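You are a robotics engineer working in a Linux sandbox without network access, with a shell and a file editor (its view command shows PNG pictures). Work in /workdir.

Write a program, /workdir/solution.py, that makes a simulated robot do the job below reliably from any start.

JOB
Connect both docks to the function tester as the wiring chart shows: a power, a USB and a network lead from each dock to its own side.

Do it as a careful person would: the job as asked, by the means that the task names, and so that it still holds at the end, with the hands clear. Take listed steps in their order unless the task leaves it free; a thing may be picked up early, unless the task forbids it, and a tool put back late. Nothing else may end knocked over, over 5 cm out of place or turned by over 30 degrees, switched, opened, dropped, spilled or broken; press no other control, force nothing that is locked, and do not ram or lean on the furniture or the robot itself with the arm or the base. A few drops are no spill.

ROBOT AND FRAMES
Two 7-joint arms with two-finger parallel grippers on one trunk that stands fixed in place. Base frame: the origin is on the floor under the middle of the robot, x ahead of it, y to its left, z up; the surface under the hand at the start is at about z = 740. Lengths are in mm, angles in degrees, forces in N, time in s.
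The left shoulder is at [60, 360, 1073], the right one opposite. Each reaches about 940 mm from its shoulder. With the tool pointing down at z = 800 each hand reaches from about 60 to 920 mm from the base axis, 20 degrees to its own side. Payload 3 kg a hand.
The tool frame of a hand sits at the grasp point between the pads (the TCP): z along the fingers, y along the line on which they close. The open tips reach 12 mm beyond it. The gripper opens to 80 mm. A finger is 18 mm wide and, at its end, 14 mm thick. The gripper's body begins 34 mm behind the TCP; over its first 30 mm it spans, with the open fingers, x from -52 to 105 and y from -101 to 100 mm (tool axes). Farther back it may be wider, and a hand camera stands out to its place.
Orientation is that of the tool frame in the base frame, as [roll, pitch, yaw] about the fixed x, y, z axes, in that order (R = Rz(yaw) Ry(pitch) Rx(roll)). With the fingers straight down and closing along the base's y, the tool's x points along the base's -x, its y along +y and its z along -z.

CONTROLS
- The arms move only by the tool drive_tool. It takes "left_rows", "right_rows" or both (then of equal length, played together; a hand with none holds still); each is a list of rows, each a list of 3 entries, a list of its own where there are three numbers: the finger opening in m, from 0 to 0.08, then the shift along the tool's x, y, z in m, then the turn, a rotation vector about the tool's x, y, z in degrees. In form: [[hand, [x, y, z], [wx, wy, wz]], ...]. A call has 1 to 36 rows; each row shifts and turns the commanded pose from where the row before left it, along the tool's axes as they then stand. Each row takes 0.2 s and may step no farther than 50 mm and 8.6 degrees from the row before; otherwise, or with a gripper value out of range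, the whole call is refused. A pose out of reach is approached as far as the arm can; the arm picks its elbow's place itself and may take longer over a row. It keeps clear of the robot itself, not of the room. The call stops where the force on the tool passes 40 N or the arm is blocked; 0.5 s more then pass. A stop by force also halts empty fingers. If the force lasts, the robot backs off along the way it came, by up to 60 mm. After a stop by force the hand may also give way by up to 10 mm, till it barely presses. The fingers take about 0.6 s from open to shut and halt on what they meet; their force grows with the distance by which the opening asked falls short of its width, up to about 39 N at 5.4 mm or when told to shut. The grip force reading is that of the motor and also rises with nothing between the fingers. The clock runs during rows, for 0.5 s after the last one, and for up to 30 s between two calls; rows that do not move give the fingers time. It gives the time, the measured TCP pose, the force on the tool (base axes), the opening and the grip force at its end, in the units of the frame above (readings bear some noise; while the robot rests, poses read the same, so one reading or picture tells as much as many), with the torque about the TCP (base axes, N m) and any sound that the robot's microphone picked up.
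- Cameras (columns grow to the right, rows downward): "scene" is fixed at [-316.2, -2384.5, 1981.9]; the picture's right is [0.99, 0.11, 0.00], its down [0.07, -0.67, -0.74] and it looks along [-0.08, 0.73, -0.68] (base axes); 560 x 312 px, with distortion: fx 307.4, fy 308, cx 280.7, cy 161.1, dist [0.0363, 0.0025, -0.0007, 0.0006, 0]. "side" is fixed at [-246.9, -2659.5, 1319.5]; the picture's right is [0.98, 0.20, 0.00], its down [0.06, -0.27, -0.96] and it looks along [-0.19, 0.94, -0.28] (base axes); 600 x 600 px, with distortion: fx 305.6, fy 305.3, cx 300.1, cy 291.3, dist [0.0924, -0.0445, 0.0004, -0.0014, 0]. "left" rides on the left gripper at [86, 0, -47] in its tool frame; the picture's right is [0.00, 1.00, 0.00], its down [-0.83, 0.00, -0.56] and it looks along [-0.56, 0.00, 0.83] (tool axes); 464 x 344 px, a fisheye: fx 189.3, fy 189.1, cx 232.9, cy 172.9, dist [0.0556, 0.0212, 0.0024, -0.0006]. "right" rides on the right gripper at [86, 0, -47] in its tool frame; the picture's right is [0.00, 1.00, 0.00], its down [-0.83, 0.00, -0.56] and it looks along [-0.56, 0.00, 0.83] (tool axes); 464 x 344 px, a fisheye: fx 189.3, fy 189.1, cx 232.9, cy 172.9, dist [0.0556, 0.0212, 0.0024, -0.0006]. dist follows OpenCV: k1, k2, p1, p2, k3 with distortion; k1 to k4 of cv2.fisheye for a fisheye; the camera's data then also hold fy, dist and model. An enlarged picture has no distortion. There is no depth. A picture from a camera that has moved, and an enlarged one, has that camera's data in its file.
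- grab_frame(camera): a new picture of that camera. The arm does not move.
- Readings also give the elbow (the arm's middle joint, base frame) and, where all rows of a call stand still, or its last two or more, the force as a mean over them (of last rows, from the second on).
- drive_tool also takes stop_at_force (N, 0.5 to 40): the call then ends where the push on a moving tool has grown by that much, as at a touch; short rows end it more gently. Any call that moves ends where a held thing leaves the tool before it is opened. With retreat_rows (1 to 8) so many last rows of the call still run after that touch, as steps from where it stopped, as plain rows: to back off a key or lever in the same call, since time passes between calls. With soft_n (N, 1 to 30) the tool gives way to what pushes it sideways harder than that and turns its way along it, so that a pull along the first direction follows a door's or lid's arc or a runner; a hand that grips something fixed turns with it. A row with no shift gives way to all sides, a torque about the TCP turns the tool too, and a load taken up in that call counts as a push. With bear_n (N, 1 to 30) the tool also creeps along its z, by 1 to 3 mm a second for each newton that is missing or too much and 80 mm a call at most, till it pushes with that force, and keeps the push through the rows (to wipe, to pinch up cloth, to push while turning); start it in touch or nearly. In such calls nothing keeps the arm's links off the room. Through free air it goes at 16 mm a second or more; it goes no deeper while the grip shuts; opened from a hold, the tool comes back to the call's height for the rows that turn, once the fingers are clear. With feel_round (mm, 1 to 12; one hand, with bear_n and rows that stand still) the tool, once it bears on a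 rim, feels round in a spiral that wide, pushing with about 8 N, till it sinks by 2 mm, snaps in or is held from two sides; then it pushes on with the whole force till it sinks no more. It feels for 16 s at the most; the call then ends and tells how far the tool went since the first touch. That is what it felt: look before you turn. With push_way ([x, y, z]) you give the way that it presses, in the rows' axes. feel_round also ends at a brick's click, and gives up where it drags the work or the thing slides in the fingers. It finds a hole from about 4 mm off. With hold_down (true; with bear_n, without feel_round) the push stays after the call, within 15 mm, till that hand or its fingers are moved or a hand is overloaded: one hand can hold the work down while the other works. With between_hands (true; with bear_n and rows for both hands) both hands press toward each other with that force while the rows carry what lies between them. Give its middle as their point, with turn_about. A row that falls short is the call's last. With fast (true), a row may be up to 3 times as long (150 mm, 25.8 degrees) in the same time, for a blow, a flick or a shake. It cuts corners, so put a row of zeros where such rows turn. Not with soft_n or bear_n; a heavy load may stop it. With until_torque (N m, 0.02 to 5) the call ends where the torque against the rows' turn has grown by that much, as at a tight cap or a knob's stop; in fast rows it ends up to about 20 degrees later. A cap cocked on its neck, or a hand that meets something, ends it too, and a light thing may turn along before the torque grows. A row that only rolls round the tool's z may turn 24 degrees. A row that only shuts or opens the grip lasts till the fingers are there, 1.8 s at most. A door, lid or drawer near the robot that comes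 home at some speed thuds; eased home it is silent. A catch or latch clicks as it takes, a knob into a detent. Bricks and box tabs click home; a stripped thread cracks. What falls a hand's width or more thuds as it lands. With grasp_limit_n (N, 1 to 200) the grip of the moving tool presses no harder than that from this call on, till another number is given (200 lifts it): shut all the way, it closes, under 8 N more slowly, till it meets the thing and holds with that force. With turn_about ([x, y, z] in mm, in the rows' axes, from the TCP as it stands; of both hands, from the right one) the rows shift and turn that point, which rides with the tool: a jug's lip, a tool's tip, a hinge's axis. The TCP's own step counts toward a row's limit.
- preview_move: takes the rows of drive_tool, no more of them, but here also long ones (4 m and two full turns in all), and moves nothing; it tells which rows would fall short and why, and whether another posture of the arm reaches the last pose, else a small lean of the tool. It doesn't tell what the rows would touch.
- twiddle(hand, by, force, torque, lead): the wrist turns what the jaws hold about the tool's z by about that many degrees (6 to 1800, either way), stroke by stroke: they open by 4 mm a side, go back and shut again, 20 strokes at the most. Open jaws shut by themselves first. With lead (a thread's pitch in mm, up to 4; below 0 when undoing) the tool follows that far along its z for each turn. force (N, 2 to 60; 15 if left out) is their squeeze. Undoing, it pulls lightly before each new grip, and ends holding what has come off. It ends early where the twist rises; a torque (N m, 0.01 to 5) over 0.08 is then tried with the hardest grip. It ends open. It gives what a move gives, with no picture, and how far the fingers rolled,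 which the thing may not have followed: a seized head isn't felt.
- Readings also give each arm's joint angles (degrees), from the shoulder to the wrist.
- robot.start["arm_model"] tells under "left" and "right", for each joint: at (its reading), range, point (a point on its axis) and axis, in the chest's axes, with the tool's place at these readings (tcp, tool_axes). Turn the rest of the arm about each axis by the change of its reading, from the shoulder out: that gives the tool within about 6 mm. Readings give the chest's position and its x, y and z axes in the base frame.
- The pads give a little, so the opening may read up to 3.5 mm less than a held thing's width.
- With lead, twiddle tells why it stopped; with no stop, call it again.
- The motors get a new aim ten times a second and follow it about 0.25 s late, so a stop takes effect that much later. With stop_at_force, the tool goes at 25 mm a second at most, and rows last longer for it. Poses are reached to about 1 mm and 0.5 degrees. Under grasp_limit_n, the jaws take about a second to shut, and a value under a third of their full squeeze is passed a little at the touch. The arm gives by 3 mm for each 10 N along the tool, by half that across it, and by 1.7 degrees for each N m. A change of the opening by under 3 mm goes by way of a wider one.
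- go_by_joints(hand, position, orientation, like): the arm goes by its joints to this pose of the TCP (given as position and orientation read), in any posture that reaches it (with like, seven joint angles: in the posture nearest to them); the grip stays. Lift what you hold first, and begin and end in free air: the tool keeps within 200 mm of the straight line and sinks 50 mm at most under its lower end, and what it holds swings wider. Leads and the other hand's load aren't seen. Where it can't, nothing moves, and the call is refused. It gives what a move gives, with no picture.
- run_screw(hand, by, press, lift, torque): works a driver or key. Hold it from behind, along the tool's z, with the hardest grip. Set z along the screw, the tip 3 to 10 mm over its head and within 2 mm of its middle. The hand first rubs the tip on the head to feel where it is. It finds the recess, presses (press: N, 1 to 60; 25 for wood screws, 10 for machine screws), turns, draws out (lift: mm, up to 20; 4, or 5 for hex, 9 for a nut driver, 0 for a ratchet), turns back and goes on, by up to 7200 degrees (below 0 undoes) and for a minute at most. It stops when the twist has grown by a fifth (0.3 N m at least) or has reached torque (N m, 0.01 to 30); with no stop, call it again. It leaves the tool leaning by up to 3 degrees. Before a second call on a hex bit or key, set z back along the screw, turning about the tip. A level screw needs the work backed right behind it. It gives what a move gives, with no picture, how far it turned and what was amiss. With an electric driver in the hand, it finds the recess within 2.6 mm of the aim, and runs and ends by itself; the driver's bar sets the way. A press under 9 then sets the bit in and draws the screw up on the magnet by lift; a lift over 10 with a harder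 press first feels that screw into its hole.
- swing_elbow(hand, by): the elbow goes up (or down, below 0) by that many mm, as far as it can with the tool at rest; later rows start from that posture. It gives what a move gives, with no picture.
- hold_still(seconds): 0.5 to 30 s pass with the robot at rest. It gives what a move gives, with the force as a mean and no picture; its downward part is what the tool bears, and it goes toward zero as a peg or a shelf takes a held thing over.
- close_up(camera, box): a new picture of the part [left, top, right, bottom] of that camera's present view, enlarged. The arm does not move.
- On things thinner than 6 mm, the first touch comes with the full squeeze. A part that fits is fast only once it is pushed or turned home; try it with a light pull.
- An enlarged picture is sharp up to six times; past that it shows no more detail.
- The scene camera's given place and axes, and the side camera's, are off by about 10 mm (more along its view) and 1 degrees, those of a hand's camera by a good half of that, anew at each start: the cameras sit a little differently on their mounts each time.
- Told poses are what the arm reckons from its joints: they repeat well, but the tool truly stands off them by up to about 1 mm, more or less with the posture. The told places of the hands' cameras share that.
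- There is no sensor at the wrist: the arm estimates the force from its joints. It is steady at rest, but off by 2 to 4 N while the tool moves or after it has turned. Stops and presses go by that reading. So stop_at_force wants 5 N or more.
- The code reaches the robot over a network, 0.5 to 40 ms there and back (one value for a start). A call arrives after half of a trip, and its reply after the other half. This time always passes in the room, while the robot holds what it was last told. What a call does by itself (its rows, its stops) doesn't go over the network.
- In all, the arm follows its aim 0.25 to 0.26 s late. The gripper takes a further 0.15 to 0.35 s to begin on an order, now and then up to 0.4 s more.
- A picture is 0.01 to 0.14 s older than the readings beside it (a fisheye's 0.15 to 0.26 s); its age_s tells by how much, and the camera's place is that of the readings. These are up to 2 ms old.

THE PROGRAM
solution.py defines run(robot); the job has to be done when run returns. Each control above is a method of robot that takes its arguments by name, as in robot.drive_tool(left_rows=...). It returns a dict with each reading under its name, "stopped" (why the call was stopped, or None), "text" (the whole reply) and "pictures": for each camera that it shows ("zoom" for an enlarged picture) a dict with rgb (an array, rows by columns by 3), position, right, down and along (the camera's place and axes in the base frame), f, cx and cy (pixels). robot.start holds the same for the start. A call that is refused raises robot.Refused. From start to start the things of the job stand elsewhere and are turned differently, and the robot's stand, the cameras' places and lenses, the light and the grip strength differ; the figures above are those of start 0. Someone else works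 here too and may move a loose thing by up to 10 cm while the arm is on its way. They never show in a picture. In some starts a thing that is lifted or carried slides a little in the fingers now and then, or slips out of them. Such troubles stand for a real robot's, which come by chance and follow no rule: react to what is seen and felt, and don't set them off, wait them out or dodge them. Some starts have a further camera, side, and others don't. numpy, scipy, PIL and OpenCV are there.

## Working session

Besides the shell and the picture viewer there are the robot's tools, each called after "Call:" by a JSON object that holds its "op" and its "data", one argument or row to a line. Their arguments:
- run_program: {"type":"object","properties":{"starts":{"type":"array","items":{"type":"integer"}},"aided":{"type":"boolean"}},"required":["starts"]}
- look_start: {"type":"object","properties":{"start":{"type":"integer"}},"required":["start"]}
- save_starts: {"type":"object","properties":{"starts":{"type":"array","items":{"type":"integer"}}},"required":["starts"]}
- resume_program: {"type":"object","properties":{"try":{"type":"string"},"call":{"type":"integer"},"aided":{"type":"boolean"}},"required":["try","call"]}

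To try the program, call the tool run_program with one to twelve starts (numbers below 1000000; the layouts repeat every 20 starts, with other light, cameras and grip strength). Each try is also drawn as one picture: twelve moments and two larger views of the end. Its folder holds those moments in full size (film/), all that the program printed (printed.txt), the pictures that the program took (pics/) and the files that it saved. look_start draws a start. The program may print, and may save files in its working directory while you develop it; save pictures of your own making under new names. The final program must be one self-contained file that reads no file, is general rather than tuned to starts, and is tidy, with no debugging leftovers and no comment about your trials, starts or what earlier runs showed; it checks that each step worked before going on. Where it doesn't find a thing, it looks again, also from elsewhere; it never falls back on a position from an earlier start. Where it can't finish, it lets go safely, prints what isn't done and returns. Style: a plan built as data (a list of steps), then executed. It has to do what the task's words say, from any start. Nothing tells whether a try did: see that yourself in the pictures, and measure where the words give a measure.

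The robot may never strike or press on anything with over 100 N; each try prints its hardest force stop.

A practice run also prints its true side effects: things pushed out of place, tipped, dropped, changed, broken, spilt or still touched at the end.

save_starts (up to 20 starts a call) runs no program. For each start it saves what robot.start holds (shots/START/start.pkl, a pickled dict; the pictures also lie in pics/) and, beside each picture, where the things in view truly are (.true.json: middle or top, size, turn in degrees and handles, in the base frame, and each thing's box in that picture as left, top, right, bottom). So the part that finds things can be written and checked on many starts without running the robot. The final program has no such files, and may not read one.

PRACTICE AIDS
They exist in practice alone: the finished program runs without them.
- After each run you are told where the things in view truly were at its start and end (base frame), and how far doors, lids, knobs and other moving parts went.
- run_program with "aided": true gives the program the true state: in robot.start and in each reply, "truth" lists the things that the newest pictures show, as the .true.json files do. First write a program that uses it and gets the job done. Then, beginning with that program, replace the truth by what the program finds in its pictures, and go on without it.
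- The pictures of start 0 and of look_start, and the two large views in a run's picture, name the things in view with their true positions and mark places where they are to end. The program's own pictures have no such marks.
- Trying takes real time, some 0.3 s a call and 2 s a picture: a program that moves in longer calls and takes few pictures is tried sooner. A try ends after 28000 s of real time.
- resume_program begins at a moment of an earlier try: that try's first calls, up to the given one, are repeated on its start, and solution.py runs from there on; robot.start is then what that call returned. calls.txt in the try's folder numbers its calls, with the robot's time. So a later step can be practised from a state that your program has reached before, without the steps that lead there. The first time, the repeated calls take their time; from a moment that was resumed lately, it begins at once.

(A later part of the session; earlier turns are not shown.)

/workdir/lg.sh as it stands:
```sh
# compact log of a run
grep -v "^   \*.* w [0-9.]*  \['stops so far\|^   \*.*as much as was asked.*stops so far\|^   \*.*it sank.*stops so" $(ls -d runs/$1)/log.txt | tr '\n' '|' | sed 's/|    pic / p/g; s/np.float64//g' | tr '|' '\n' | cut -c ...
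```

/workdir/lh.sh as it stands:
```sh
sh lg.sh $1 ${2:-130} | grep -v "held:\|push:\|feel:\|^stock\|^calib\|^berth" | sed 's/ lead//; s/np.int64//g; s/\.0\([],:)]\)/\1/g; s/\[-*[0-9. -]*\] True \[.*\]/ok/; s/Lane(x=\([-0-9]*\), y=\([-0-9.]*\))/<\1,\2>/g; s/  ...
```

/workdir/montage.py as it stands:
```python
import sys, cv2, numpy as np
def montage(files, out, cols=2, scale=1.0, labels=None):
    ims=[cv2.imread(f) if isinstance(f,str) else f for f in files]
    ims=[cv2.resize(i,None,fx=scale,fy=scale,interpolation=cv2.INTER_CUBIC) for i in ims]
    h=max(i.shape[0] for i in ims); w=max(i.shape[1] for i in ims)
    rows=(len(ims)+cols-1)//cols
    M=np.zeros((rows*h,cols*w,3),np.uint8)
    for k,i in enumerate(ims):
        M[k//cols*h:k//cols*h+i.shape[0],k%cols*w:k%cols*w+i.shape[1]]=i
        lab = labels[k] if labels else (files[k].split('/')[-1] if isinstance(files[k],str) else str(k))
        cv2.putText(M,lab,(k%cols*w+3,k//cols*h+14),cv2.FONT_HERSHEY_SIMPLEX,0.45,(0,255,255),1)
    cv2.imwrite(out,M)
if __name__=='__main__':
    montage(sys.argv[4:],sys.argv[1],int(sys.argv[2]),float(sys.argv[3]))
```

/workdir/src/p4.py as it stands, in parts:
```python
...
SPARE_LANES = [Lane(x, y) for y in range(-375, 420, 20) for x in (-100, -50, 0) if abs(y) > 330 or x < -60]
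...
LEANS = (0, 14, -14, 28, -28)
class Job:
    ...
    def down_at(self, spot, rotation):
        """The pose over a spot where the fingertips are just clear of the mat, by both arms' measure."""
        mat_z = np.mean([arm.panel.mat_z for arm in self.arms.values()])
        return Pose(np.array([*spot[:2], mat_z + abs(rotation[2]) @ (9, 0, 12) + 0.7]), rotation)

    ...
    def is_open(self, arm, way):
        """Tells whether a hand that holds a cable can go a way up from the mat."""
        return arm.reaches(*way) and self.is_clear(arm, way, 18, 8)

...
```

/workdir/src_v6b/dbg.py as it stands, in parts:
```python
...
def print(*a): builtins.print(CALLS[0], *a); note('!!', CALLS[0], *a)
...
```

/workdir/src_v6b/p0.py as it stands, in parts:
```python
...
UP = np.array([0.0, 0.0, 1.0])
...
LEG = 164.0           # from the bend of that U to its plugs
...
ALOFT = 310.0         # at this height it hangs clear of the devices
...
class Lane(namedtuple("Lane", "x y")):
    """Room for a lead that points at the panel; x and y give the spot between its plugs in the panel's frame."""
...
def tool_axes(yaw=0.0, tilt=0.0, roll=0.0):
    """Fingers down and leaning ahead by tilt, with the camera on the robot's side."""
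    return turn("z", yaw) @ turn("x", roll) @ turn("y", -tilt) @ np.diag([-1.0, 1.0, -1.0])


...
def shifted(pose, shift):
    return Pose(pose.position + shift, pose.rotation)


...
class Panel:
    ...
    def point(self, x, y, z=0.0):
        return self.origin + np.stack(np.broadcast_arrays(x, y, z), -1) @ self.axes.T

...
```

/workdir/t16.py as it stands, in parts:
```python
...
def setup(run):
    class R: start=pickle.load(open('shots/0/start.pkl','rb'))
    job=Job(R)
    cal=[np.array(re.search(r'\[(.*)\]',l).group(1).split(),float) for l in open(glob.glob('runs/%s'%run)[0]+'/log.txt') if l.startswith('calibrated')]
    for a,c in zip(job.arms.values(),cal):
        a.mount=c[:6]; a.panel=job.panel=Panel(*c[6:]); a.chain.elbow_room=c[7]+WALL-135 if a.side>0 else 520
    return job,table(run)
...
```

Call:
{"op": "run_program", "data": {
  "starts": [44,45,47,48,49,50,51,55,54,56,46,53]
}}

```text
start 44: the program ran to its end; ended at 1978 s after 1201 calls; force stops 0; side effects: none; picture: runs/032_start44/film.png
truly, at the start (base frame, mm): power lead middle [403.0, 159.0, 743.0]; power plug middle [491.0, 214.0, 746.0], turned -73.0 degrees; power plug middle [506.0, 164.0, 746.0], turned -75.0 degrees; usb lead middle [294.0, 335.0, 742.0]; usb plug middle [393.0, 364.0, 744.0], turned -89.0 degrees; usb plug middle [394.0, 312.0, 744.0], turned -89.0 degrees; network lead middle [302.0, 181.0, 744.0]; network plug middle [398.0, 222.0, 747.0], turned -81.0 degrees; network plug middle [406.0, 170.0, 747.0], turned -82.0 degrees; power lead middle [375.0, -137.0, 750.0]; power plug middle [468.0, -98.0, 746.0], turned -81.0 degrees; power plug middle [476.0, -150.0, 746.0], turned -82.0 degrees; usb lead middle [375.0, 78.0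, 744.0]; usb plug middle [475.0, 52.0, 744.0], turned -117.0 degrees; usb plug middle [449.0, 7.0, 744.0], turned -121.0 degrees; network lead middle [310.0, -140.0, 743.0]
truly, at the end (base frame, mm): power lead middle [418.0, 205.0, 761.0]; power plug middle [516.0, 244.0, 776.0], turned -90.0 degrees; power plug middle [516.0, 164.0, 776.0], turned -90.0 degrees; usb lead middle [424.0, 204.0, 760.0]; usb plug middle [516.0, 280.0, 776.0], turned -89.0 degrees; usb plug middle [516.0, 128.0, 776.0], turned -90.0 degrees; network lead middle [437.0, 204.0, 762.0]; network plug middle [519.0, 92.0, 776.0], turned 90.0 degrees; network plug middle [519.0, 316.0, 776.0], turned 90.0 degrees; power lead middle [423.0, -98.0, 768.0]; power plug middle [516.0, -44.0, 776.0], turned -90.0 degrees; power plug middle [516.0, -124.0, 776.0], turned -89.0 degrees; usb lead middle [424.0, -84.0, 759.0]; usb plug middle [516.0, -8.0, 776.0], turned -90.0 degrees; usb plug middle [516.0, -160.0, 776.0], turned -91.0 degrees; network lead middle [438.0, -85.0, 760.0]
733 connect right power lead: the plug sits askew in the fingers
1201 All six leads are plugged in.

start 45: the program ran to its end; ended at 1261 s after 797 calls; force stops 0; side effects: none; picture: runs/032_start45/film.png
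truly, at the start (base frame, mm): power lead middle [510.0, 96.0, 743.0]; power plug middle [611.0, 120.0, 746.0], turned -91.0 degrees; power plug middle [610.0, 68.0, 746.0], turned -91.0 degrees; usb lead middle [405.0, 201.0, 742.0]; usb plug middle [475.0, 277.0, 744.0], turned -58.0 degrees; usb plug middle [501.0, 236.0, 747.0], turned -52.0 degrees; network lead middle [506.0, 192.0, 743.0]; network plug middle [606.0, 206.0, 747.0], turned -92.0 degrees; network plug middle [607.0, 154.0, 747.0], turned -99.0 degrees; power lead middle [508.0, -154.0, 743.0]; power plug middle [610.0, -135.0, 746.0], turned -94.0 degrees; power plug middle [606.0, -187.0, 746.0], turned -94.0 degrees; usb lead middle [538.0, 21.0, 742.0]; usb plug middle [641.0, 29.0, 744.0], turned -101.0 degrees; usb plug middle [631.0, -22.0, 744.0], turned -101.0 degrees; network lead middle [476.0, -325.0, 743.0]
truly, at the end (base frame, mm): power lead middle [569.0, 154.0, 760.0]; power plug middle [666.0, 194.0, 776.0], turned -90.0 degrees; power plug middle [666.0, 114.0, 776.0], turned -90.0 degrees; usb lead middle [574.0, 157.0, 759.0]; usb plug middle [666.0, 230.0, 776.0], turned -90.0 degrees; usb plug middle [666.0, 78.0, 776.0], turned -90.0 degrees; network lead middle [587.0, 154.0, 760.0]; network plug middle [669.0, 266.0, 776.0], turned -90.0 degrees; network plug middle [669.0, 42.0, 776.0], turned -90.0 degrees; power lead middle [569.0, -133.0, 759.0]; power plug middle [666.0, -94.0, 776.0], turned -90.0 degrees; power plug middle [666.0, -174.0, 776.0], turned -90.0 degrees; usb lead middle [573.0, -134.0, 765.0]; usb plug middle [666.0, -58.0, 776.0], turned -90.0 degrees; usb plug middle [666.0, -210.0, 776.0], turned -90.0 degrees; network lead middle [586.0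, -134.0, 765.0]
797 All six leads are plugged in.

start 47: the program ran to its end; ended at 1418 s after 901 calls; force stops 0; side effects: none; picture: runs/032_start47/film.png
truly, at the start (base frame, mm): power lead middle [347.0, 84.0, 743.0]; power plug middle [450.0, 94.0, 746.0], turned -99.0 degrees; power plug middle [442.0, 42.0, 746.0], turned -99.0 degrees; usb lead middle [346.0, 278.0, 742.0]; usb plug middle [447.0, 301.0, 744.0], turned -92.0 degrees; usb plug middle [445.0, 249.0, 744.0], turned -92.0 degrees; network lead middle [345.0, 141.0, 745.0]; network plug middle [434.0, 202.0, 747.0], turned -68.0 degrees; network plug middle [447.0, 150.0, 747.0], turned -67.0 degrees; power lead middle [370.0, -202.0, 743.0]; power plug middle [455.0, -142.0, 746.0], turned -70.0 degrees; power plug middle [472.0, -192.0, 746.0], turned -66.0 degrees; usb lead middle [329.0, -10.0, 742.0]; usb plug middle [432.0, -8.0, 744.0], turned -104.0 degrees; usb plug middle [419.0, -59.0, 744.0], turned -104.0 degrees; network lead middle [303.0, -264.0, 744.0]
truly, at the end (base frame, mm): power lead middle [419.0, 154.0, 760.0]; power plug middle [516.0, 194.0, 776.0], turned -90.0 degrees; power plug middle [516.0, 114.0, 776.0], turned -90.0 degrees; usb lead middle [424.0, 152.0, 759.0]; usb plug middle [516.0, 230.0, 776.0], turned -90.0 degrees; usb plug middle [516.0, 78.0, 776.0], turned -90.0 degrees; network lead middle [438.0, 154.0, 759.0]; network plug middle [519.0, 266.0, 776.0], turned -90.0 degrees; network plug middle [519.0, 42.0, 776.0], turned -90.0 degrees; power lead middle [419.0, -133.0, 758.0]; power plug middle [516.0, -94.0, 776.0], turned -89.0 degrees; power plug middle [516.0, -174.0, 776.0], turned -90.0 degrees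; usb lead middle [423.0, -134.0, 764.0]; usb plug middle [516.0, -58.0, 776.0], turned -90.0 degrees; usb plug middle [516.0, -210.0, 775.0], turned -90.0 degrees; network lead middle [436.0, -133.0, 764.0]
901 All six leads are plugged in.

start 48: the program ran to its end; ended at 1922 s after 1155 calls; force stops 0; side effects: none; picture: runs/032_start48/film.png
truly, at the start (base frame, mm): power lead middle [538.0, 124.0, 743.0]; power plug middle [630.0, 172.0, 746.0], turned -78.0 degrees; power plug middle [641.0, 121.0, 746.0], turned -77.0 degrees; usb lead middle [423.0, 354.0, 742.0]; usb plug middle [521.0, 387.0, 744.0], turned -87.0 degrees; usb plug middle [524.0, 335.0, 744.0], turned -87.0 degrees; network lead middle [499.0, 220.0, 743.0]; network plug middle [591.0, 271.0, 747.0], turned -75.0 degrees; network plug middle [604.0, 220.0, 747.0], turned -75.0 degrees; power lead middle [503.0, -16.0, 743.0]; power plug middle [606.0, -8.0, 746.0], turned -100.0 degrees; power plug middle [597.0, -59.0, 746.0], turned -100.0 degrees; usb lead middle [472.0, 78.0, 744.0]; usb plug middle [575.0, 84.0, 745.0], turned -104.0 degrees; usb plug middle [564.0, 31.0, 744.0], turned -100.0 degrees; network lead middle [494.0, -202.0, 743.0]
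truly, at the end (base frame, mm): power lead middle [569.0, 254.0, 761.0]; power plug middle [666.0, 294.0, 776.0], turned -90.0 degrees; power plug middle [666.0, 214.0, 776.0], turned -90.0 degrees; usb lead middle [574.0, 255.0, 760.0]; usb plug middle [666.0, 330.0, 776.0], turned -90.0 degrees; usb plug middle [666.0, 178.0, 776.0], turned -91.0 degrees; network lead middle [588.0, 254.0, 759.0]; network plug middle [669.0, 366.0, 776.0], turned -90.0 degrees; network plug middle [669.0, 142.0, 776.0], turned -90.0 degrees; power lead middle [569.0, -30.0, 758.0]; power plug middle [666.0, 6.0, 776.0], turned -90.0 degrees; power plug middle [666.0, -74.0, 776.0], turned -90.0 degrees; usb lead middle [573.0, -34.0, 765.0]; usb plug middle [666.0, 42.0, 776.0], turned -90.0 degrees; usb plug middle [666.0, -110.0, 776.0], turned -90.0 degrees; network lead middle [586.0, -34.0, 765.0]
1155 All six leads are plugged in.

start 49: the program ran to its end; ended at 1575 s after 958 calls; force stops 2, the hardest at 40 N; side effects: none; picture: runs/032_start49/film.png
truly, at the start (base frame, mm): power lead middle [403.0, 29.0, 744.0]; power plug middle [494.0, 77.0, 746.0], turned -78.0 degrees; power plug middle [506.0, 24.0, 746.0], turned -76.0 degrees; usb lead middle [452.0, 339.0, 742.0]; usb plug middle [550.0, 307.0, 744.0], turned -122.0 degrees; usb plug middle [522.0, 263.0, 744.0], turned -122.0 degrees; network lead middle [488.0, 132.0, 743.0]; network plug middle [578.0, 185.0, 747.0], turned -74.0 degrees; network plug middle [593.0, 136.0, 747.0], turned -74.0 degrees; power lead middle [480.0, -153.0, 743.0]; power plug middle [583.0, -163.0, 746.0], turned -110.0 degrees; power plug middle [565.0, -212.0, 746.0], turned -110.0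 degrees; usb lead middle [444.0, -3.0, 742.0]; usb plug middle [545.0, -24.0, 744.0], turned -117.0 degrees; usb plug middle [521.0, -70.0, 744.0], turned -116.0 degrees; network lead middle [493.0, -313.0, 743.0]
truly, at the end (base frame, mm): power lead middle [519.0, 156.0, 760.0]; power plug middle [616.0, 194.0, 776.0], turned -90.0 degrees; power plug middle [616.0, 114.0, 776.0], turned -90.0 degrees; usb lead middle [524.0, 154.0, 759.0]; usb plug middle [616.0, 230.0, 776.0], turned -90.0 degrees; usb plug middle [616.0, 78.0, 776.0], turned -90.0 degrees; network lead middle [538.0, 154.0, 759.0]; network plug middle [619.0, 266.0, 776.0], turned -90.0 degrees; network plug middle [619.0, 42.0, 776.0], turned -90.0 degrees; power lead middle [519.0, -131.0, 759.0]; power plug middle [616.0, -94.0, 776.0], turned -90.0 degrees; power plug middle [616.0, -174.0, 776.0], turned -90.0 degrees; usb lead middle [523.0, -134.0, 765.0]; usb plug middle [616.0, -58.0, 776.0], turned -90.0 degrees; usb plug middle [616.0, -210.0, 776.0], turned -90.0 degrees; network lead middle [536.0, -134.0, 765.0]
890 connect left power lead: the fingers shut to 15.4 mm instead of 12 mm
958 All six leads are plugged in.

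start 50: the program ran to its end; ended at 1241 s after 767 calls; force stops 0; side effects: none; picture: runs/032_start50/film.png
truly, at the start (base frame, mm): power lead middle [452.0, 40.0, 743.0]; power plug middle [543.0, 89.0, 746.0], turned -76.0 degrees; power plug middle [555.0, 38.0, 746.0], turned -76.0 degrees; usb lead middle [437.0, 257.0, 742.0]; usb plug middle [522.0, 316.0, 744.0], turned -70.0 degrees; usb plug middle [540.0, 267.0, 744.0], turned -70.0 degrees; network lead middle [394.0, 117.0, 743.0]; network plug middle [477.0, 181.0, 747.0], turned -67.0 degrees; network plug middle [498.0, 134.0, 747.0], turned -67.0 degrees; power lead middle [449.0, -142.0, 743.0]; power plug middle [547.0, -107.0, 746.0], turned -85.0 degrees; power plug middle [551.0, -159.0, 746.0], turned -85.0 degrees; usb lead middle [433.0, -35.0, 742.0]; usb plug middle [531.0, -6.0, 744.0], turned -89.0 degrees; usb plug middle [533.0, -58.0, 744.0], turned -89.0 degrees; network lead middle [500.0, -316.0, 743.0]
truly, at the end (base frame, mm): power lead middle [519.0, 155.0, 760.0]; power plug middle [616.0, 194.0, 776.0], turned -90.0 degrees; power plug middle [616.0, 114.0, 776.0], turned -90.0 degrees; usb lead middle [524.0, 154.0, 759.0]; usb plug middle [616.0, 230.0, 776.0], turned -90.0 degrees; usb plug middle [616.0, 78.0, 776.0], turned -90.0 degrees; network lead middle [538.0, 154.0, 760.0]; network plug middle [619.0, 266.0, 776.0], turned -90.0 degrees; network plug middle [619.0, 42.0, 776.0], turned -90.0 degrees; power lead middle [519.0, -133.0, 759.0]; power plug middle [616.0, -94.0, 776.0], turned -90.0 degrees; power plug middle [616.0, -174.0, 776.0], turned -90.0 degrees; usb lead middle [523.0, -134.0, 765.0]; usb plug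 middle [616.0, -58.0, 776.0], turned -90.0 degrees; usb plug middle [616.0, -210.0, 776.0], turned -90.0 degrees; network lead middle [536.0, -134.0, 765.0]
767 All six leads are plugged in.

start 51: the program ran to its end; ended at 1116 s after 709 calls; force stops 0; side effects: none; picture: runs/032_start51/film.png
truly, at the start (base frame, mm): power lead middle [525.0, 86.0, 743.0]; power plug middle [610.0, 145.0, 746.0], turned -70.0 degrees; power plug middle [627.0, 96.0, 746.0], turned -70.0 degrees; usb lead middle [531.0, 369.0, 742.0]; usb plug middle [634.0, 359.0, 744.0], turned -110.0 degrees; usb plug middle [616.0, 310.0, 744.0], turned -110.0 degrees; network lead middle [465.0, 229.0, 743.0]; network plug middle [567.0, 252.0, 747.0], turned -92.0 degrees; network plug middle [565.0, 200.0, 747.0], turned -92.0 degrees; power lead middle [436.0, -95.0, 743.0]; power plug middle [535.0, -64.0, 746.0], turned -87.0 degrees; power plug middle [537.0, -115.0, 746.0], turned -87.0 degrees; usb lead middle [498.0, -18.0, 742.0]; usb plug middle [598.0, 7.0, 744.0], turned -91.0 degrees; usb plug middle [597.0, -45.0, 744.0], turned -91.0 degrees; network lead middle [418.0, -169.0, 743.0]
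truly, at the end (base frame, mm): power lead middle [569.0, 205.0, 760.0]; power plug middle [666.0, 244.0, 776.0], turned -90.0 degrees; power plug middle [666.0, 164.0, 776.0], turned -90.0 degrees; usb lead middle [574.0, 204.0, 759.0]; usb plug middle [666.0, 280.0, 776.0], turned -90.0 degrees; usb plug middle [666.0, 128.0, 776.0], turned -90.0 degrees; network lead middle [588.0, 204.0, 759.0]; network plug middle [669.0, 316.0, 776.0], turned -90.0 degrees; network plug middle [669.0, 92.0, 776.0], turned -90.0 degrees; power lead middle [569.0, -83.0, 759.0]; power plug middle [666.0, -44.0, 776.0], turned -90.0 degrees; power plug middle [666.0, -124.0, 776.0], turned -90.0 degrees; usb lead middle [573.0, -84.0, 765.0]; usb plug middle [666.0, -8.0, 776.0], turned -90.0 degrees; usb plug middle [666.0, -160.0, 776.0], turned -90.0 degrees; network lead middle [586.0, -83.0, 765.0]
709 All six leads are plugged in.

start 55: the program ran to its end; ended at 1499 s after 942 calls; force stops 1, the hardest at 40 N; side effects: none; picture: runs/032_start55/film.png
truly, at the start (base frame, mm): power lead middle [345.0, 117.0, 743.0]; power plug middle [448.0, 123.0, 746.0], turned -101.0 degrees; power plug middle [439.0, 72.0, 746.0], turned -101.0 degrees; usb lead middle [275.0, 277.0, 743.0]; usb plug middle [368.0, 320.0, 744.0], turned -80.0 degrees; usb plug middle [378.0, 269.0, 745.0], turned -81.0 degrees; network lead middle [377.0, 265.0, 743.0]; network plug middle [481.0, 249.0, 747.0], turned -113.0 degrees; network plug middle [461.0, 201.0, 747.0], turned -113.0 degrees; power lead middle [370.0, -63.0, 743.0]; power plug middle [473.0, -55.0, 746.0], turned -100.0 degrees; power plug middle [464.0, -106.0, 746.0], turned -100.0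 degrees; usb lead middle [354.0, 10.0, 742.0]; usb plug middle [454.0, 36.0, 744.0], turned -90.0 degrees; usb plug middle [454.0, -16.0, 744.0], turned -90.0 degrees; network lead middle [347.0, -242.0, 743.0]
truly, at the end (base frame, mm): power lead middle [419.0, 205.0, 760.0]; power plug middle [516.0, 244.0, 776.0], turned -90.0 degrees; power plug middle [516.0, 164.0, 776.0], turned -90.0 degrees; usb lead middle [424.0, 202.0, 759.0]; usb plug middle [516.0, 280.0, 776.0], turned -90.0 degrees; usb plug middle [516.0, 128.0, 776.0], turned -90.0 degrees; network lead middle [438.0, 204.0, 758.0]; network plug middle [519.0, 316.0, 776.0], turned -90.0 degrees; network plug middle [519.0, 92.0, 776.0], turned -90.0 degrees; power lead middle [419.0, -81.0, 759.0]; power plug middle [516.0, -44.0, 776.0], turned -90.0 degrees; power plug middle [516.0, -124.0, 776.0], turned -90.0 degrees; usb lead middle [423.0, -84.0, 765.0]; usb plug middle [516.0, -8.0, 776.0], turned -90.0 degrees; usb plug middle [516.0, -160.0, 776.0], turned -90.0 degrees; network lead middle [436.0, -84.0, 765.0]
782 connect left USB lead: the fingers shut to 19.2 mm instead of 17 mm
942 All six leads are plugged in.

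start 54: the program ran to its end; ended at 1981 s after 1188 calls; force stops 0; side effects: none; picture: runs/032_start54/film.png
truly, at the start (base frame, mm): power lead middle [371.0, 56.0, 744.0]; power plug middle [469.0, 97.0, 746.0], turned -81.0 degrees; power plug middle [470.0, 46.0, 746.0], turned -80.0 degrees; usb lead middle [278.0, 232.0, 742.0]; usb plug middle [358.0, 297.0, 744.0], turned -66.0 degrees; usb plug middle [379.0, 249.0, 744.0], turned -66.0 degrees; network lead middle [288.0, 148.0, 743.0]; network plug middle [389.0, 176.0, 747.0], turned -89.0 degrees; network plug middle [390.0, 124.0, 747.0], turned -89.0 degrees; power lead middle [373.0, -149.0, 743.0]; power plug middle [472.0, -121.0, 746.0], turned -89.0 degrees; power plug middle [473.0, -173.0, 746.0], turned -89.0 degrees; usb lead middle [346.0, -7.0, 743.0]; usb plug middle [449.0, -10.0, 745.0], turned -105.0 degrees; usb plug middle [434.0, -60.0, 744.0], turned -106.0 degrees; network lead middle [481.0, -281.0, 743.0]
truly, at the end (base frame, mm): power lead middle [419.0, 155.0, 760.0]; power plug middle [516.0, 194.0, 776.0], turned -90.0 degrees; power plug middle [516.0, 114.0, 776.0], turned -90.0 degrees; usb lead middle [424.0, 150.0, 759.0]; usb plug middle [516.0, 230.0, 776.0], turned -90.0 degrees; usb plug middle [516.0, 78.0, 776.0], turned -90.0 degrees; network lead middle [438.0, 155.0, 760.0]; network plug middle [519.0, 266.0, 776.0], turned -90.0 degrees; network plug middle [519.0, 42.0, 776.0], turned -90.0 degrees; power lead middle [419.0, -133.0, 759.0]; power plug middle [516.0, -94.0, 776.0], turned -90.0 degrees; power plug middle [516.0, -174.0, 776.0], turned -90.0 degrees; usb lead middle [423.0, -134.0, 764.0]; usb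 plug middle [516.0, -58.0, 776.0], turned -90.0 degrees; usb plug middle [516.0, -210.0, 776.0], turned -90.0 degrees; network lead middle [436.0, -134.0, 765.0]
1188 All six leads are plugged in.

start 56: the program ran to its end; ended at 1627 s after 986 calls; force stops 0; side effects: none; picture: runs/032_start56/film.png
truly, at the start (base frame, mm): power lead middle [524.0, 63.0, 744.0]; power plug middle [613.0, 111.0, 746.0], turned -76.0 degrees; power plug middle [628.0, 61.0, 746.0], turned -79.0 degrees; usb lead middle [609.0, 341.0, 742.0]; usb plug middle [704.0, 380.0, 744.0], turned -83.0 degrees; usb plug middle [711.0, 328.0, 744.0], turned -83.0 degrees; network lead middle [509.0, 159.0, 743.0]; network plug middle [599.0, 212.0, 747.0], turned -74.0 degrees; network plug middle [614.0, 163.0, 747.0], turned -74.0 degrees; power lead middle [537.0, -121.0, 743.0]; power plug middle [640.0, -116.0, 746.0], turned -102.0 degrees; power plug middle [630.0, -167.0, 746.0], turned -102.0 degrees; usb lead middle [503.0, 11.0, 743.0]; usb plug middle [604.0, -7.0, 744.0], turned -115.0 degrees; usb plug middle [582.0, -54.0, 744.0], turned -115.0 degrees; network lead middle [430.0, -226.0, 743.0]
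truly, at the end (base frame, mm): power lead middle [569.0, 155.0, 760.0]; power plug middle [666.0, 194.0, 776.0], turned -90.0 degrees; power plug middle [666.0, 114.0, 776.0], turned -90.0 degrees; usb lead middle [574.0, 154.0, 759.0]; usb plug middle [666.0, 230.0, 776.0], turned -90.0 degrees; usb plug middle [666.0, 78.0, 776.0], turned -90.0 degrees; network lead middle [588.0, 154.0, 758.0]; network plug middle [669.0, 266.0, 776.0], turned -90.0 degrees; network plug middle [669.0, 42.0, 776.0], turned -90.0 degrees; power lead middle [590.0, -159.0, 778.0]; power plug middle [666.0, -94.0, 776.0], turned -89.0 degrees; power plug middle [666.0, -174.0, 776.0], turned -90.0 degrees; usb lead middle [573.0, -142.0, 770.0]; usb plug middle [666.0, -58.0, 776.0], turned -90.0 degrees; usb plug middle [666.0, -210.0, 776.0], turned -90.0 degrees; network lead middle [585.0, -137.0, 768.0]
986 All six leads are plugged in.

start 46: the program ran to its end; ended at 1961 s after 1244 calls; force stops 0; side effects: none; picture: runs/032_start46/film.png
truly, at the start (base frame, mm): power lead middle [385.0, 56.0, 744.0]; power plug middle [484.0, 86.0, 746.0], turned -88.0 degrees; power plug middle [484.0, 34.0, 746.0], turned -90.0 degrees; usb lead middle [376.0, 302.0, 742.0]; usb plug middle [475.0, 331.0, 744.0], turned -88.0 degrees; usb plug middle [477.0, 279.0, 744.0], turned -88.0 degrees; network lead middle [366.0, 210.0, 743.0]; network plug middle [464.0, 173.0, 747.0], turned -125.0 degrees; network plug middle [435.0, 130.0, 747.0], turned -125.0 degrees; power lead middle [338.0, -207.0, 744.0]; power plug middle [409.0, -132.0, 746.0], turned -58.0 degrees; power plug middle [437.0, -175.0, 746.0], turned -58.0 degrees; usb lead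 middle [307.0, 29.0, 742.0]; usb plug middle [406.0, 57.0, 744.0], turned -90.0 degrees; usb plug middle [406.0, 5.0, 744.0], turned -89.0 degrees; network lead middle [327.0, -203.0, 745.0]
truly, at the end (base frame, mm): power lead middle [419.0, 156.0, 760.0]; power plug middle [516.0, 194.0, 776.0], turned -90.0 degrees; power plug middle [516.0, 114.0, 776.0], turned -90.0 degrees; usb lead middle [424.0, 152.0, 759.0]; usb plug middle [516.0, 230.0, 776.0], turned -90.0 degrees; usb plug middle [516.0, 78.0, 776.0], turned -91.0 degrees; network lead middle [437.0, 154.0, 760.0]; network plug middle [519.0, 266.0, 776.0], turned -90.0 degrees; network plug middle [519.0, 42.0, 776.0], turned -90.0 degrees; power lead middle [419.0, -133.0, 759.0]; power plug middle [516.0, -94.0, 776.0], turned -90.0 degrees; power plug middle [516.0, -174.0, 776.0], turned -90.0 degrees; usb lead middle [423.0, -134.0, 764.0]; usb plug middle [516.0, -58.0, 776.0], turned -90.0 degrees; usb plug middle [516.0, -210.0, 776.0], turned -90.0 degrees; network lead middle [436.0, -134.0, 765.0]
521 sort_out right: the plug lies out of reach
611 sort_out right: the plug lies out of reach
651 sort_out right: the plug lies out of reach
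692 sort_out right: the plug lies out of reach
732 sort_out right: the plug lies out of reach
1244 All six leads are plugged in.

start 53: the program ran to its end; ended at 1483 s after 899 calls; force stops 0; side effects: none; picture: runs/032_start53/film.png
truly, at the start (base frame, mm): power lead middle [478.0, 67.0, 743.0]; power plug middle [575.0, 103.0, 746.0], turned -83.0 degrees; power plug middle [581.0, 52.0, 746.0], turned -84.0 degrees; usb lead middle [372.0, 195.0, 742.0]; usb plug middle [473.0, 219.0, 744.0], turned -92.0 degrees; usb plug middle [471.0, 167.0, 744.0], turned -92.0 degrees; network lead middle [468.0, 120.0, 748.0]; network plug middle [543.0, 191.0, 747.0], turned -59.0 degrees; network plug middle [570.0, 146.0, 747.0], turned -59.0 degrees; power lead middle [380.0, -130.0, 743.0]; power plug middle [476.0, -91.0, 746.0], turned -83.0 degrees; power plug middle [483.0, -143.0, 746.0], turned -83.0 degrees; usb lead middle [443.0, 2.0, 742.0]; usb plug middle [546.0, 10.0, 744.0], turned -98.0 degrees; usb plug middle [537.0, -41.0, 744.0], turned -101.0 degrees; network lead middle [516.0, -362.0, 743.0]
truly, at the end (base frame, mm): power lead middle [519.0, 155.0, 761.0]; power plug middle [616.0, 194.0, 776.0], turned -90.0 degrees; power plug middle [616.0, 114.0, 776.0], turned -90.0 degrees; usb lead middle [524.0, 155.0, 760.0]; usb plug middle [616.0, 230.0, 776.0], turned -90.0 degrees; usb plug middle [616.0, 78.0, 776.0], turned -90.0 degrees; network lead middle [537.0, 155.0, 762.0]; network plug middle [619.0, 266.0, 776.0], turned -90.0 degrees; network plug middle [619.0, 42.0, 776.0], turned -90.0 degrees; power lead middle [519.0, -131.0, 759.0]; power plug middle [616.0, -94.0, 776.0], turned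 -90.0 degrees; power plug middle [616.0, -174.0, 776.0], turned -90.0 degrees; usb lead middle [523.0, -134.0, 765.0]; usb plug middle [616.0, -58.0, 776.0], turned -90.0 degrees; usb plug middle [616.0, -210.0, 776.0], turned -90.0 degrees; network lead middle [536.0, -134.0, 765.0]
899 All six leads are plugged in.
```

```bash
cd /workdir; cp -r src src_v7; for s in 44 45 47 48 49 50 51 55 54 56 46 53; do echo "$s: $(sh lh.sh 032_start$s 400 | grep '^inspect' | tail -2 | tr '\n' ' ' | sed 's/inspect//g;s/p[0-9]*//g;s/[(){}]//g' | cut -c1-170) lays $(grep -c '^lay out' runs/032_start$s/log.txt) topple $(grep -c topple runs/032_start$s/log.txt) move $(grep -c '  move' runs/032_start$s/log.txt) feel $(grep -c feel: runs/032_start$s/log.txt)"; done; grep -H '^   \*' runs/032_start*/log.txt | cut -c5-220
```

```text
44:  32: -0.25, 68: -0.5, 104: -0.5, 256: -0.75, 220: -0.75, 184: -0.75    -104: -0.75, -32: -0.75, -68: -0.75, -184: -0.25, -256: -0.25, -220: -0.5  lays 11 topple 0 move 9 feel 11
45:  32: -0.75, 68: -0.75, 104: -0.75, 256: -0.5, 220: -0.5, 184: -0.75    -104: -0.5, -32: -0.5, -68: -0.5, -184: -0.75, -256: -0.5, -220: -0.75  lays 6 topple 0 move 2 feel 7
47:  32: -0.25, 68: -0.25, 104: -0.25, 256: -0.75, 220: -0.75, 184: -0.75    -104: -1, -32: -0.75, -68: -1, -184: -0.5, -256: -0.25, -220: -0.5  lays 6 topple 1 move 3 feel 8
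48:  32: -0.75, 68: -0.75, 104: -0.75, 256: -0.25, 220: -0.5, 184: -0.75    -104: -0.75, -32: -0.5, -68: -0.75, -184: -1, -256: -1, -220: -1  lays 12 topple 0 move 9 feel 6
49:  32: -0.25, 68: -0.5, 104: -0.5, 256: -0.75, 220: -0.75, 184: -0.75    -104: -0.75, -32: -0.5, -68: -0.5, -184: -0.5, -256: -0.5, -220: -0.5  lays 8 topple 0 move 3 feel 10
50:  32: -0.5, 68: -0.5, 104: -0.75, 256: -1, 220: -1, 184: -1    -104: -1, -32: -0.75, -68: -0.75, -184: -0.5, -256: -0.5, -220: -0.5  lays 5 topple 0 move 2 feel 9
51:  32: -0.5, 68: -0.5, 104: -0.5, 256: -0.5, 220: -0.5, 184: -0.75    -104: -0.5, -32: -0.25, -68: -0.25, -184: -0.75, -256: -0.5, -220: -0.5  lays 4 topple 0 move 2 feel 6
55:  32: -0.5, 68: -0.75, 104: -0.75, 256: -0.75, 220: -0.5, 184: -0.75    -104: -0.5, -32: -0.25, -68: -0.25, -184: -0.5, -256: -0.5, -220: -0.5  lays 7 topple 0 move 4 feel 8
54:  32: 0, 68: 0, 104: 0, 256: -0.25, 220: -0.5, 184: -0.5    -104: -0.75, -32: -0.5, -68: -0.5, -184: -0.25, -256: -0.25, -220: -0.25  lays 10 topple 2 move 9 feel 7
56:  32: -0.25, 68: -0.25, 104: -0.25, 256: -0.5, 220: -0.75, 184: -1    -104: -1.25, -32: -1, -68: -1.25, -184: -0.75, -256: -0.75, -220: -0.75  lays 10 topple 0 move 4 feel 8
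46:  32: -0.75, 68: -0.75, 104: -0.75, 256: -0.5, 220: -0.75, 184: -0.75    -104: -1.25, -32: -1, -68: -1.25, -184: -1, -256: -0.75, -220: -0.75  lays 13 topple 0 move 6 feel 8
53:  32: 0, 68: 0, 104: -0.25, 256: -0.75, 220: -0.75, 184: -0.75    -104: -0.5, -32: -0.25, -68: -0.5, -184: -0.25, -256: -0.25, -220: -0.25  lays 8 topple 1 move 4 feel 9
/032_start49/log.txt:   * 278 l [366.2 304.1 754.2] F [ 0.3 -0.7 -0.1] w 9.4 stopped in row 1 (left hand): the force on the tool passed its limit at 40  
/032_start49/log.txt:   * 890 l [478.2  35.1 755.8] F [0.9 1.  0.3] w 15.4 stopped in row 1 (left hand): the force on the tool passed its limit at 40  
/032_start55/log.txt:   * 782 l [464.2 379.7 754.4] F [-0.9 -2.   1.6] w 19.2 stopped in row 1 (left hand): the force on the tool passed its limit at 40  
```

```bash
cd /workdir && sh lh.sh 032_start46 400 | grep -v "^== .* plug .* ok p[0-9]*$" | cut -c1-230 | head -60
```

```text
    pic 12 p17 p22 p27 p35 p40 p44 p48
lay out l.net [<-100,154>, <-50,405>]  p136
== l.net (-96,121 -36°) (-65,163 -36°) lift r.at [-218.  235.] to <-100,154> G cost 0.7 open 18 yaw 56 z 0.3 width 3.3 p160 p186
== l.net (-101,121 0°) (-105,204 6°)
lay out l.USB [<-65,319>, <-50,345>]  p190
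== l.USB (-51,269 0°) (-53,321 0°) lift r.at [-218.  289.] to <-65,319> G cost 1.0 open 18 yaw 99 z -0.1 width 2.9 p214 p241
== l.USB (-62,291 0°) (-59,336 0°)
lay out l.pow [<-50,405>, <-50,-355>]  p247
== l.pow (-45,24 0°) (-45,76 0°) lift l.at [-201.   23.] to <0,405> G cost 2.5 open 18 yaw -39 z 0.3 width 2.9 p264 p284
== l.pow (-7,375 -12°) (-1,432 -6°)
lay out r.USB [<-155,-54>, <-100,-55>]  p295
== r.USB (-121,-5 0°) (-123,46 0°) p298 move r.USB (-122,-5 1°) by 17.0 at 4.0 G cost 0.0 open 29 yaw 1 z 0.3 width 16.3 L (-77,-58 0°) p317
== r.USB (-77,-59 0°) (-119,45 30°) p320 move r.USB (-119,45 29°) by 17.0 at 4.0 G cost 0.0 open 29 yaw 29 z 0.1 width 16.3 L (-77,-1 0°) p339
== r.USB (-77,-59 0°) (-77,-2 0°)
lay out r.net [<-75,-254>, <-50,-335>]  p343
== r.net (-131,-285 -24°) (-99,-242 -30°) lift l.at [-256. -179.] to <-75,-254> G cost 0.7 open 18 yaw -114 z -0.4 width 2.9 p368
  taken <-75,-254> p397
== r.net (-79,-296 0°) (-73,-245 -6°)
lay out r.USB [<-155,-54>, <-100,-55>]  p401
== r.USB (-77,-59 0°) (-77,-2 0°) lift r.at [-241.  -22.] to <-155,-54> G cost 0.0 open 18 yaw 94 z -0.0 width 3.3 p418 p438
== r.USB (-152,-84 0°) (-159,-21 0°)
lay out r.pow [<-100,-154>, <-50,-355>]  p441
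== r.pow (-92,-187 30°) (-121,-156 36°) p444 move r.pow (-121,-156 37°) by 12.0 at 4.0 G cost 0.0 open 24 yaw 37 z -0.1 width 11.2 L (-62,-125 0°) p465
== r.pow (-84,-185 -12°) (-61,-126 0°) p468 move r.pow (-85,-185 -13°) by 12.0 at 4.0 G cost 0.0 open 24 yaw -13 z 0.2 width 11.2 L (-62,-183 0°) p486
== r.pow (-60,-184 0°) (-61,-127 6°)
lay out l.pow [<-155,54>, <-100,45>]  p496
== l.pow (-7,375 -12°) (-0,432 -6°) p501 move l.pow (-7,375 -10°) by 12.0 at 4.0 G cost 0.0 open 24 yaw -10 z -0.2 width 11.2 L (-50,374 0°) p521
== l.pow (-49,373 0°) (-1,431 0°)
!! 521 sort_out right: the plug lies out of reach p531 p535 p539 p549 p553 p558
lay out l.net [<-100,154>, <-100,145>]  p562
== l.net (-101,121 0°) (-105,204 6°) lift l.at [-263.  153.] to <-100,154> G cost 0.6 open 18 yaw -87 z 0.2 width 2.6 p583 p607
== l.net (-101,118 0°) (-96,179 0°)
lay out l.pow [<-155,54>, <-100,45>]  p611
== l.pow (-50,373 0°) (-1,431 0°)
!! 611 sort_out right: the plug lies out of reach p621 p625 p629 p639 p643 p648
lay out l.pow [<-155,54>, <-100,45>]  p651
== l.pow (-50,373 0°) (-1,431 0°)
!! 651 sort_out right: the plug lies out of reach p661 p665 p669 p679 p683 p688
lay out l.pow [<-155,54>, <-100,45>]  p692
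== l.pow (-50,373 0°) (-1,431 0°)
!! 692 sort_out right: the plug lies out of reach p702 p706 p710 p720 p724 p729
lay out l.pow [<-155,54>, <-100,45>]  p732
== l.pow (-50,373 0°) (-1,431 0°)
!! 732 sort_out right: the plug lies out of reach p742 p746 p750 p760 p764 p769
== r.USB [-68] (-150,-24 72°) p939 plug (-149,-23 73°) -> -68.0 0.0 G cost 0.0 open 29 yaw 73 z 0.0 width 16.3 ok p971 p975
inspect {-104: (-1.25), -32: (-1), -68: (-1), -184: (-0.75), -256: (-0.75), -220: (-0.75)} p986
== l.USB [220] (-58,321 60°) p1089 plug (-60,321 64°) -> 220.0 None move l.USB (-60,321 64°) by 17.0 at 4.0 G cost 1.5 open 39 yaw 88 z 0.1 width 16.5 L (-83,307 8°) p1112
== l.pow [184] (-62,314 48°) p1191 plug (-62,315 48°) -> 184.0 1.5 G cost 1.5 open 33 yaw 24 z -0.6 width 11.4 ok p1219 p1223
inspect {32: (-0.75), 68: (-0.75), 104: (-0.75), 256: (-0.5), 220: (-0.75), 184: (-0.75)} p1235 p1239
inspect {-104: (-1.25), -32: (-1), -68: (-1.25), -184: (-1), -256: (-0.75), -220: (-0.75)}
!! 1244 All sixs are plugged in.
```

```bash
cd /workdir && grep -H -B2 -A2 'passed its limit' runs/03[02]_start*/log.txt runs/027_start*/log.txt | grep -v "pic\|^--" | cut -c6-200; grep -h "grasp:" runs/032*/log.txt runs/027*/log.txt | awk '{z=$9; w=$11; k=(w>8)?"body":"cable"; b=int((z+1)*2)/2-1; c[k" "b]++} END{for(i in c) print i, c[i]}' | sort -k1,1 -k2,2n | tr '\n' ';'
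```

```text
032_start49/log.txt-  grasp: cost 0.6 open 18 yaw -102 z -0.1 width 2.2
032_start49/log.txt:   * 278 l [366.2 304.1 754.2] F [ 0.3 -0.7 -0.1] w 9.4 stopped in row 1 (left hand): the force on the tool passed its limit at 40  
032_start49/log.txt-== left USB lead [68.0, 220.0] (-96,265 -6° 1.34) (-95,311 -6° 1.32)
032_start49/log.txt- plug (-151,22 -65° 0.98) -> 104.0 0.0
032_start49/log.txt:   * 890 l [478.2  35.1 755.8] F [0.9 1.  0.3] w 15.4 stopped in row 1 (left hand): the force on the tool passed its limit at 40  
032_start49/log.txt-  grasp: cost 0.0 open 24 yaw -65 z 0.8 width 15.4
032_start49/log.txt-!! 890 connect left power lead: the fingers shut to 15.4 mm instead of 12 mm
032_start55/log.txt- plug (-64,324 64° 0.93) -> 220.0 None
032_start55/log.txt-  move left USB lead (-64,324 64° 0.93) by 17.0 at 4.0
032_start55/log.txt:   * 782 l [464.2 379.7 754.4] F [-0.9 -2.   1.6] w 19.2 stopped in row 1 (left hand): the force on the tool passed its limit at 40  
032_start55/log.txt-  grasp: cost 1.4 open 33 yaw 76 z -0.2 width 19.2
032_start55/log.txt-!! 782 connect left USB lead: the fingers shut to 19.2 mm instead of 17 mm
027_start32/log.txt-== left USB lead [68.0, 220.0] (-68,247 -24° 1.37) (-46,293 -24° 1.36)
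027_start32/log.txt-  lift left USB lead left at [-208.  341.] to Lane(x=-100, y=294)
027_start32/log.txt:   * 182 l [470.8 351.1 753. ] F [ 1.  -0.5 -1.7] w 8.2 stopped in row 1 (left hand): the force on the tool passed its limit at 40  
027_start32/log.txt-  grasp: cost 0.0 open 18 yaw -106 z 0.1 width 8.2
027_start32/log.txt-!! 182 sort_out right: the fingers shut to 8.2 mm instead of 4 mm
body -1 21;body -0.5 153;body 0 159;body 0.5 23;body 1.5 1;body 2 6;body 2.5 3;body 3 8;body 3.5 10;body 4 2;body 7 1;body 8 1;cable -1 6;cable -0.5 80;cable 0 51;cable 0.5 7;cable 1 1;cable 3 6;cable 3.5 8;cable 4 4;
```

```bash
cd /workdir && cat t23.py; cat > t28.py <<'E'
from t16 import *
import t16
for run in ('032_start46','032_start55','032_start49','032_start45','032_start51','032_start48','027_start20'):
    job,T=setup(run); print(run, job.panel.origin.round())
    for x in (0,-50,-100):
        row=''
        for y in range(-375,420,20):
            if Lane(x,y) not in SPARE_LANES: row+=' '; continue
            ok=set()
            for arm,tilt,ht in product(job.arms.values(),LEANS,(0,180)):
                if arm.hand[0] in ok: continue
                grip=job.down_at(job.panel.point(x-LEG,y),tool_axes(job.panel.yaw+90+ht,tilt)); ahead=LEG*job.panel.inward
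                way=[shifted(grip,200*np.sin(a)*UP+(1-np.cos(a))*ahead) for a in np.radians((15,40,65))]+[shifted(grip,ahead+ALOFT*UP)]
                if job.is_open(arm,[grip]+way): ok.add(arm.hand[0])
            row+='B' if len(ok)==2 else ''.join(ok) or '.'
        print('%5d'%x,row)
E
time python3 t28.py
```

```text
from t19 import *
from multiprocessing import Pool
def sim(run):
    job,charts=stock(run); job.active=job.arms['right']; job.allot_berths()
    out=run+' %d,%d '%tuple(job.panel.origin[:2].round())+str([tuple(int(v) for v in l.berth) for l in job.leads])+'\n'
    moved=set()
    for k in range(16):
        m=job.next_lead()
        if not m: break
        l,lanes=m; l.handled+=1; t0=time.time()
        cov=any(o.lies_on(l) for o in job.leads if o is not l)
        if l in moved: c=charts[0]; job.hindrances=lambda *a:(0*c.cables,0*c.cables)
        else:
            mid=outline(l.plugs[0])[:MIDDLE].mean(0); c=min(charts,key=lambda c:np.linalg.norm(c.view.origin-mid)); job.__dict__.pop('hindrances',None)
        lifts=job.lifts(l,c); job.active=job.arms[l.hand]
        lane, lift = next((pair for pair in product(lanes[:12], lifts[:24]) if job.way_down(l, *pair[::-1])), (None, None))
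        if lift: s='%s%s%s %.1f/%d y%d'%(lift.arm.hand[0],tuple(int(v) for v in lane),'' if lane==lanes[0] else '!',lift.grasp.cost,lift.grasp.opening,tool_yaw(lift.grasp.pose.rotation))
        else:
            x,y,_=job.ranked(l).mean(0); lane=Lane(np.clip(x+45,-85,-50),y+np.clip(lanes[0].y-y,-50,50)*(abs(lanes[0].y-y)<120)); s='PULL(%d,%d)%s'%(x,y,'' if not job.middle_grips(l,c) else ' unreachable %d'%len(lifts))
        out+=' | '+l.hand[0]+l.kind.name[0]+'*'*cov+' '+s+(' %.0fs'%(time.time()-t0) if time.time()-t0>12 else '')
        P=job.panel; l.plugs=[]; moved.add(l)
        for sg in (-1,1):
            pts=[(lane.x-23-5*i,lane.y+sg*29,0) for i in range(23)]+[(lane.x-135-29*np.sin(a),lane.y+sg*29*np.cos(a),-sg*np.degrees(a)) for a in np.linspace(0,np.pi,19)]
            l.plugs.append(Plug(l.kind,P.point(lane.x,lane.y+sg*29,-30),0,1.4,[Link(P.point(x,y,-30),-w,1) for x,y,w in pts if x>-280]))
    return out
if __name__=='__main__':
    with Pool(2) as pool:
        for o in pool.imap(sim,sys.argv[1:]): print(o,flush=True)
032_start46 [530.   9. 777.]
    0 llB                                 r...
  -50 lll                                 rrr.
 -100 llllllllBBBBBBBBBBBBBBBBBBBBBBrrrrrrrrrr
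032_start55 [531.  60. 776.]
    0 BBB                                 ll..
  -50 lll                                 ....
 -100 lllllBBBBBBBBBBBBBBBBBBBBBBrrrrrrrrrrr..
032_start49 [629.  11. 776.]
    0 rrr                                 llll
  -50 rrB                                 ll..
 -100 llBBBBBBBBBBBBBBBBBBBBBBBBBBBBBBBBBrr...
032_start45 [680.  10. 777.]
    0 rrr                                 llll
  -50 rrr                                 llll
 -100 rrBBBBBBBBBBBBBBBBBBBBBBBBBBBBBBBBBlll..
032_start51 [681.  61. 777.]
    0 rrr                                 llll
  -50 rrB                                 llll
 -100 BBBBBBBBBBBBBBBBBBBBBBBBBBBBBBBBBlllll..
032_start48 [681. 109. 777.]
    0 rrr                                 llll
  -50 BBB                                 llll
 -100 BBBBBBBBBBBBBBBBBBBBBBBBBBBBBBlllllllll.
027_start20 [580.  11. 776.]
    0 rrB                                 ll..
  -50 llB                                 r...
 -100 llllllBBBBBBBBBBBBBBBBBBBBBBBBBrrrrrrrr.
real	1m54.502s
user	1m54.055s
sys	0m0.158s
```

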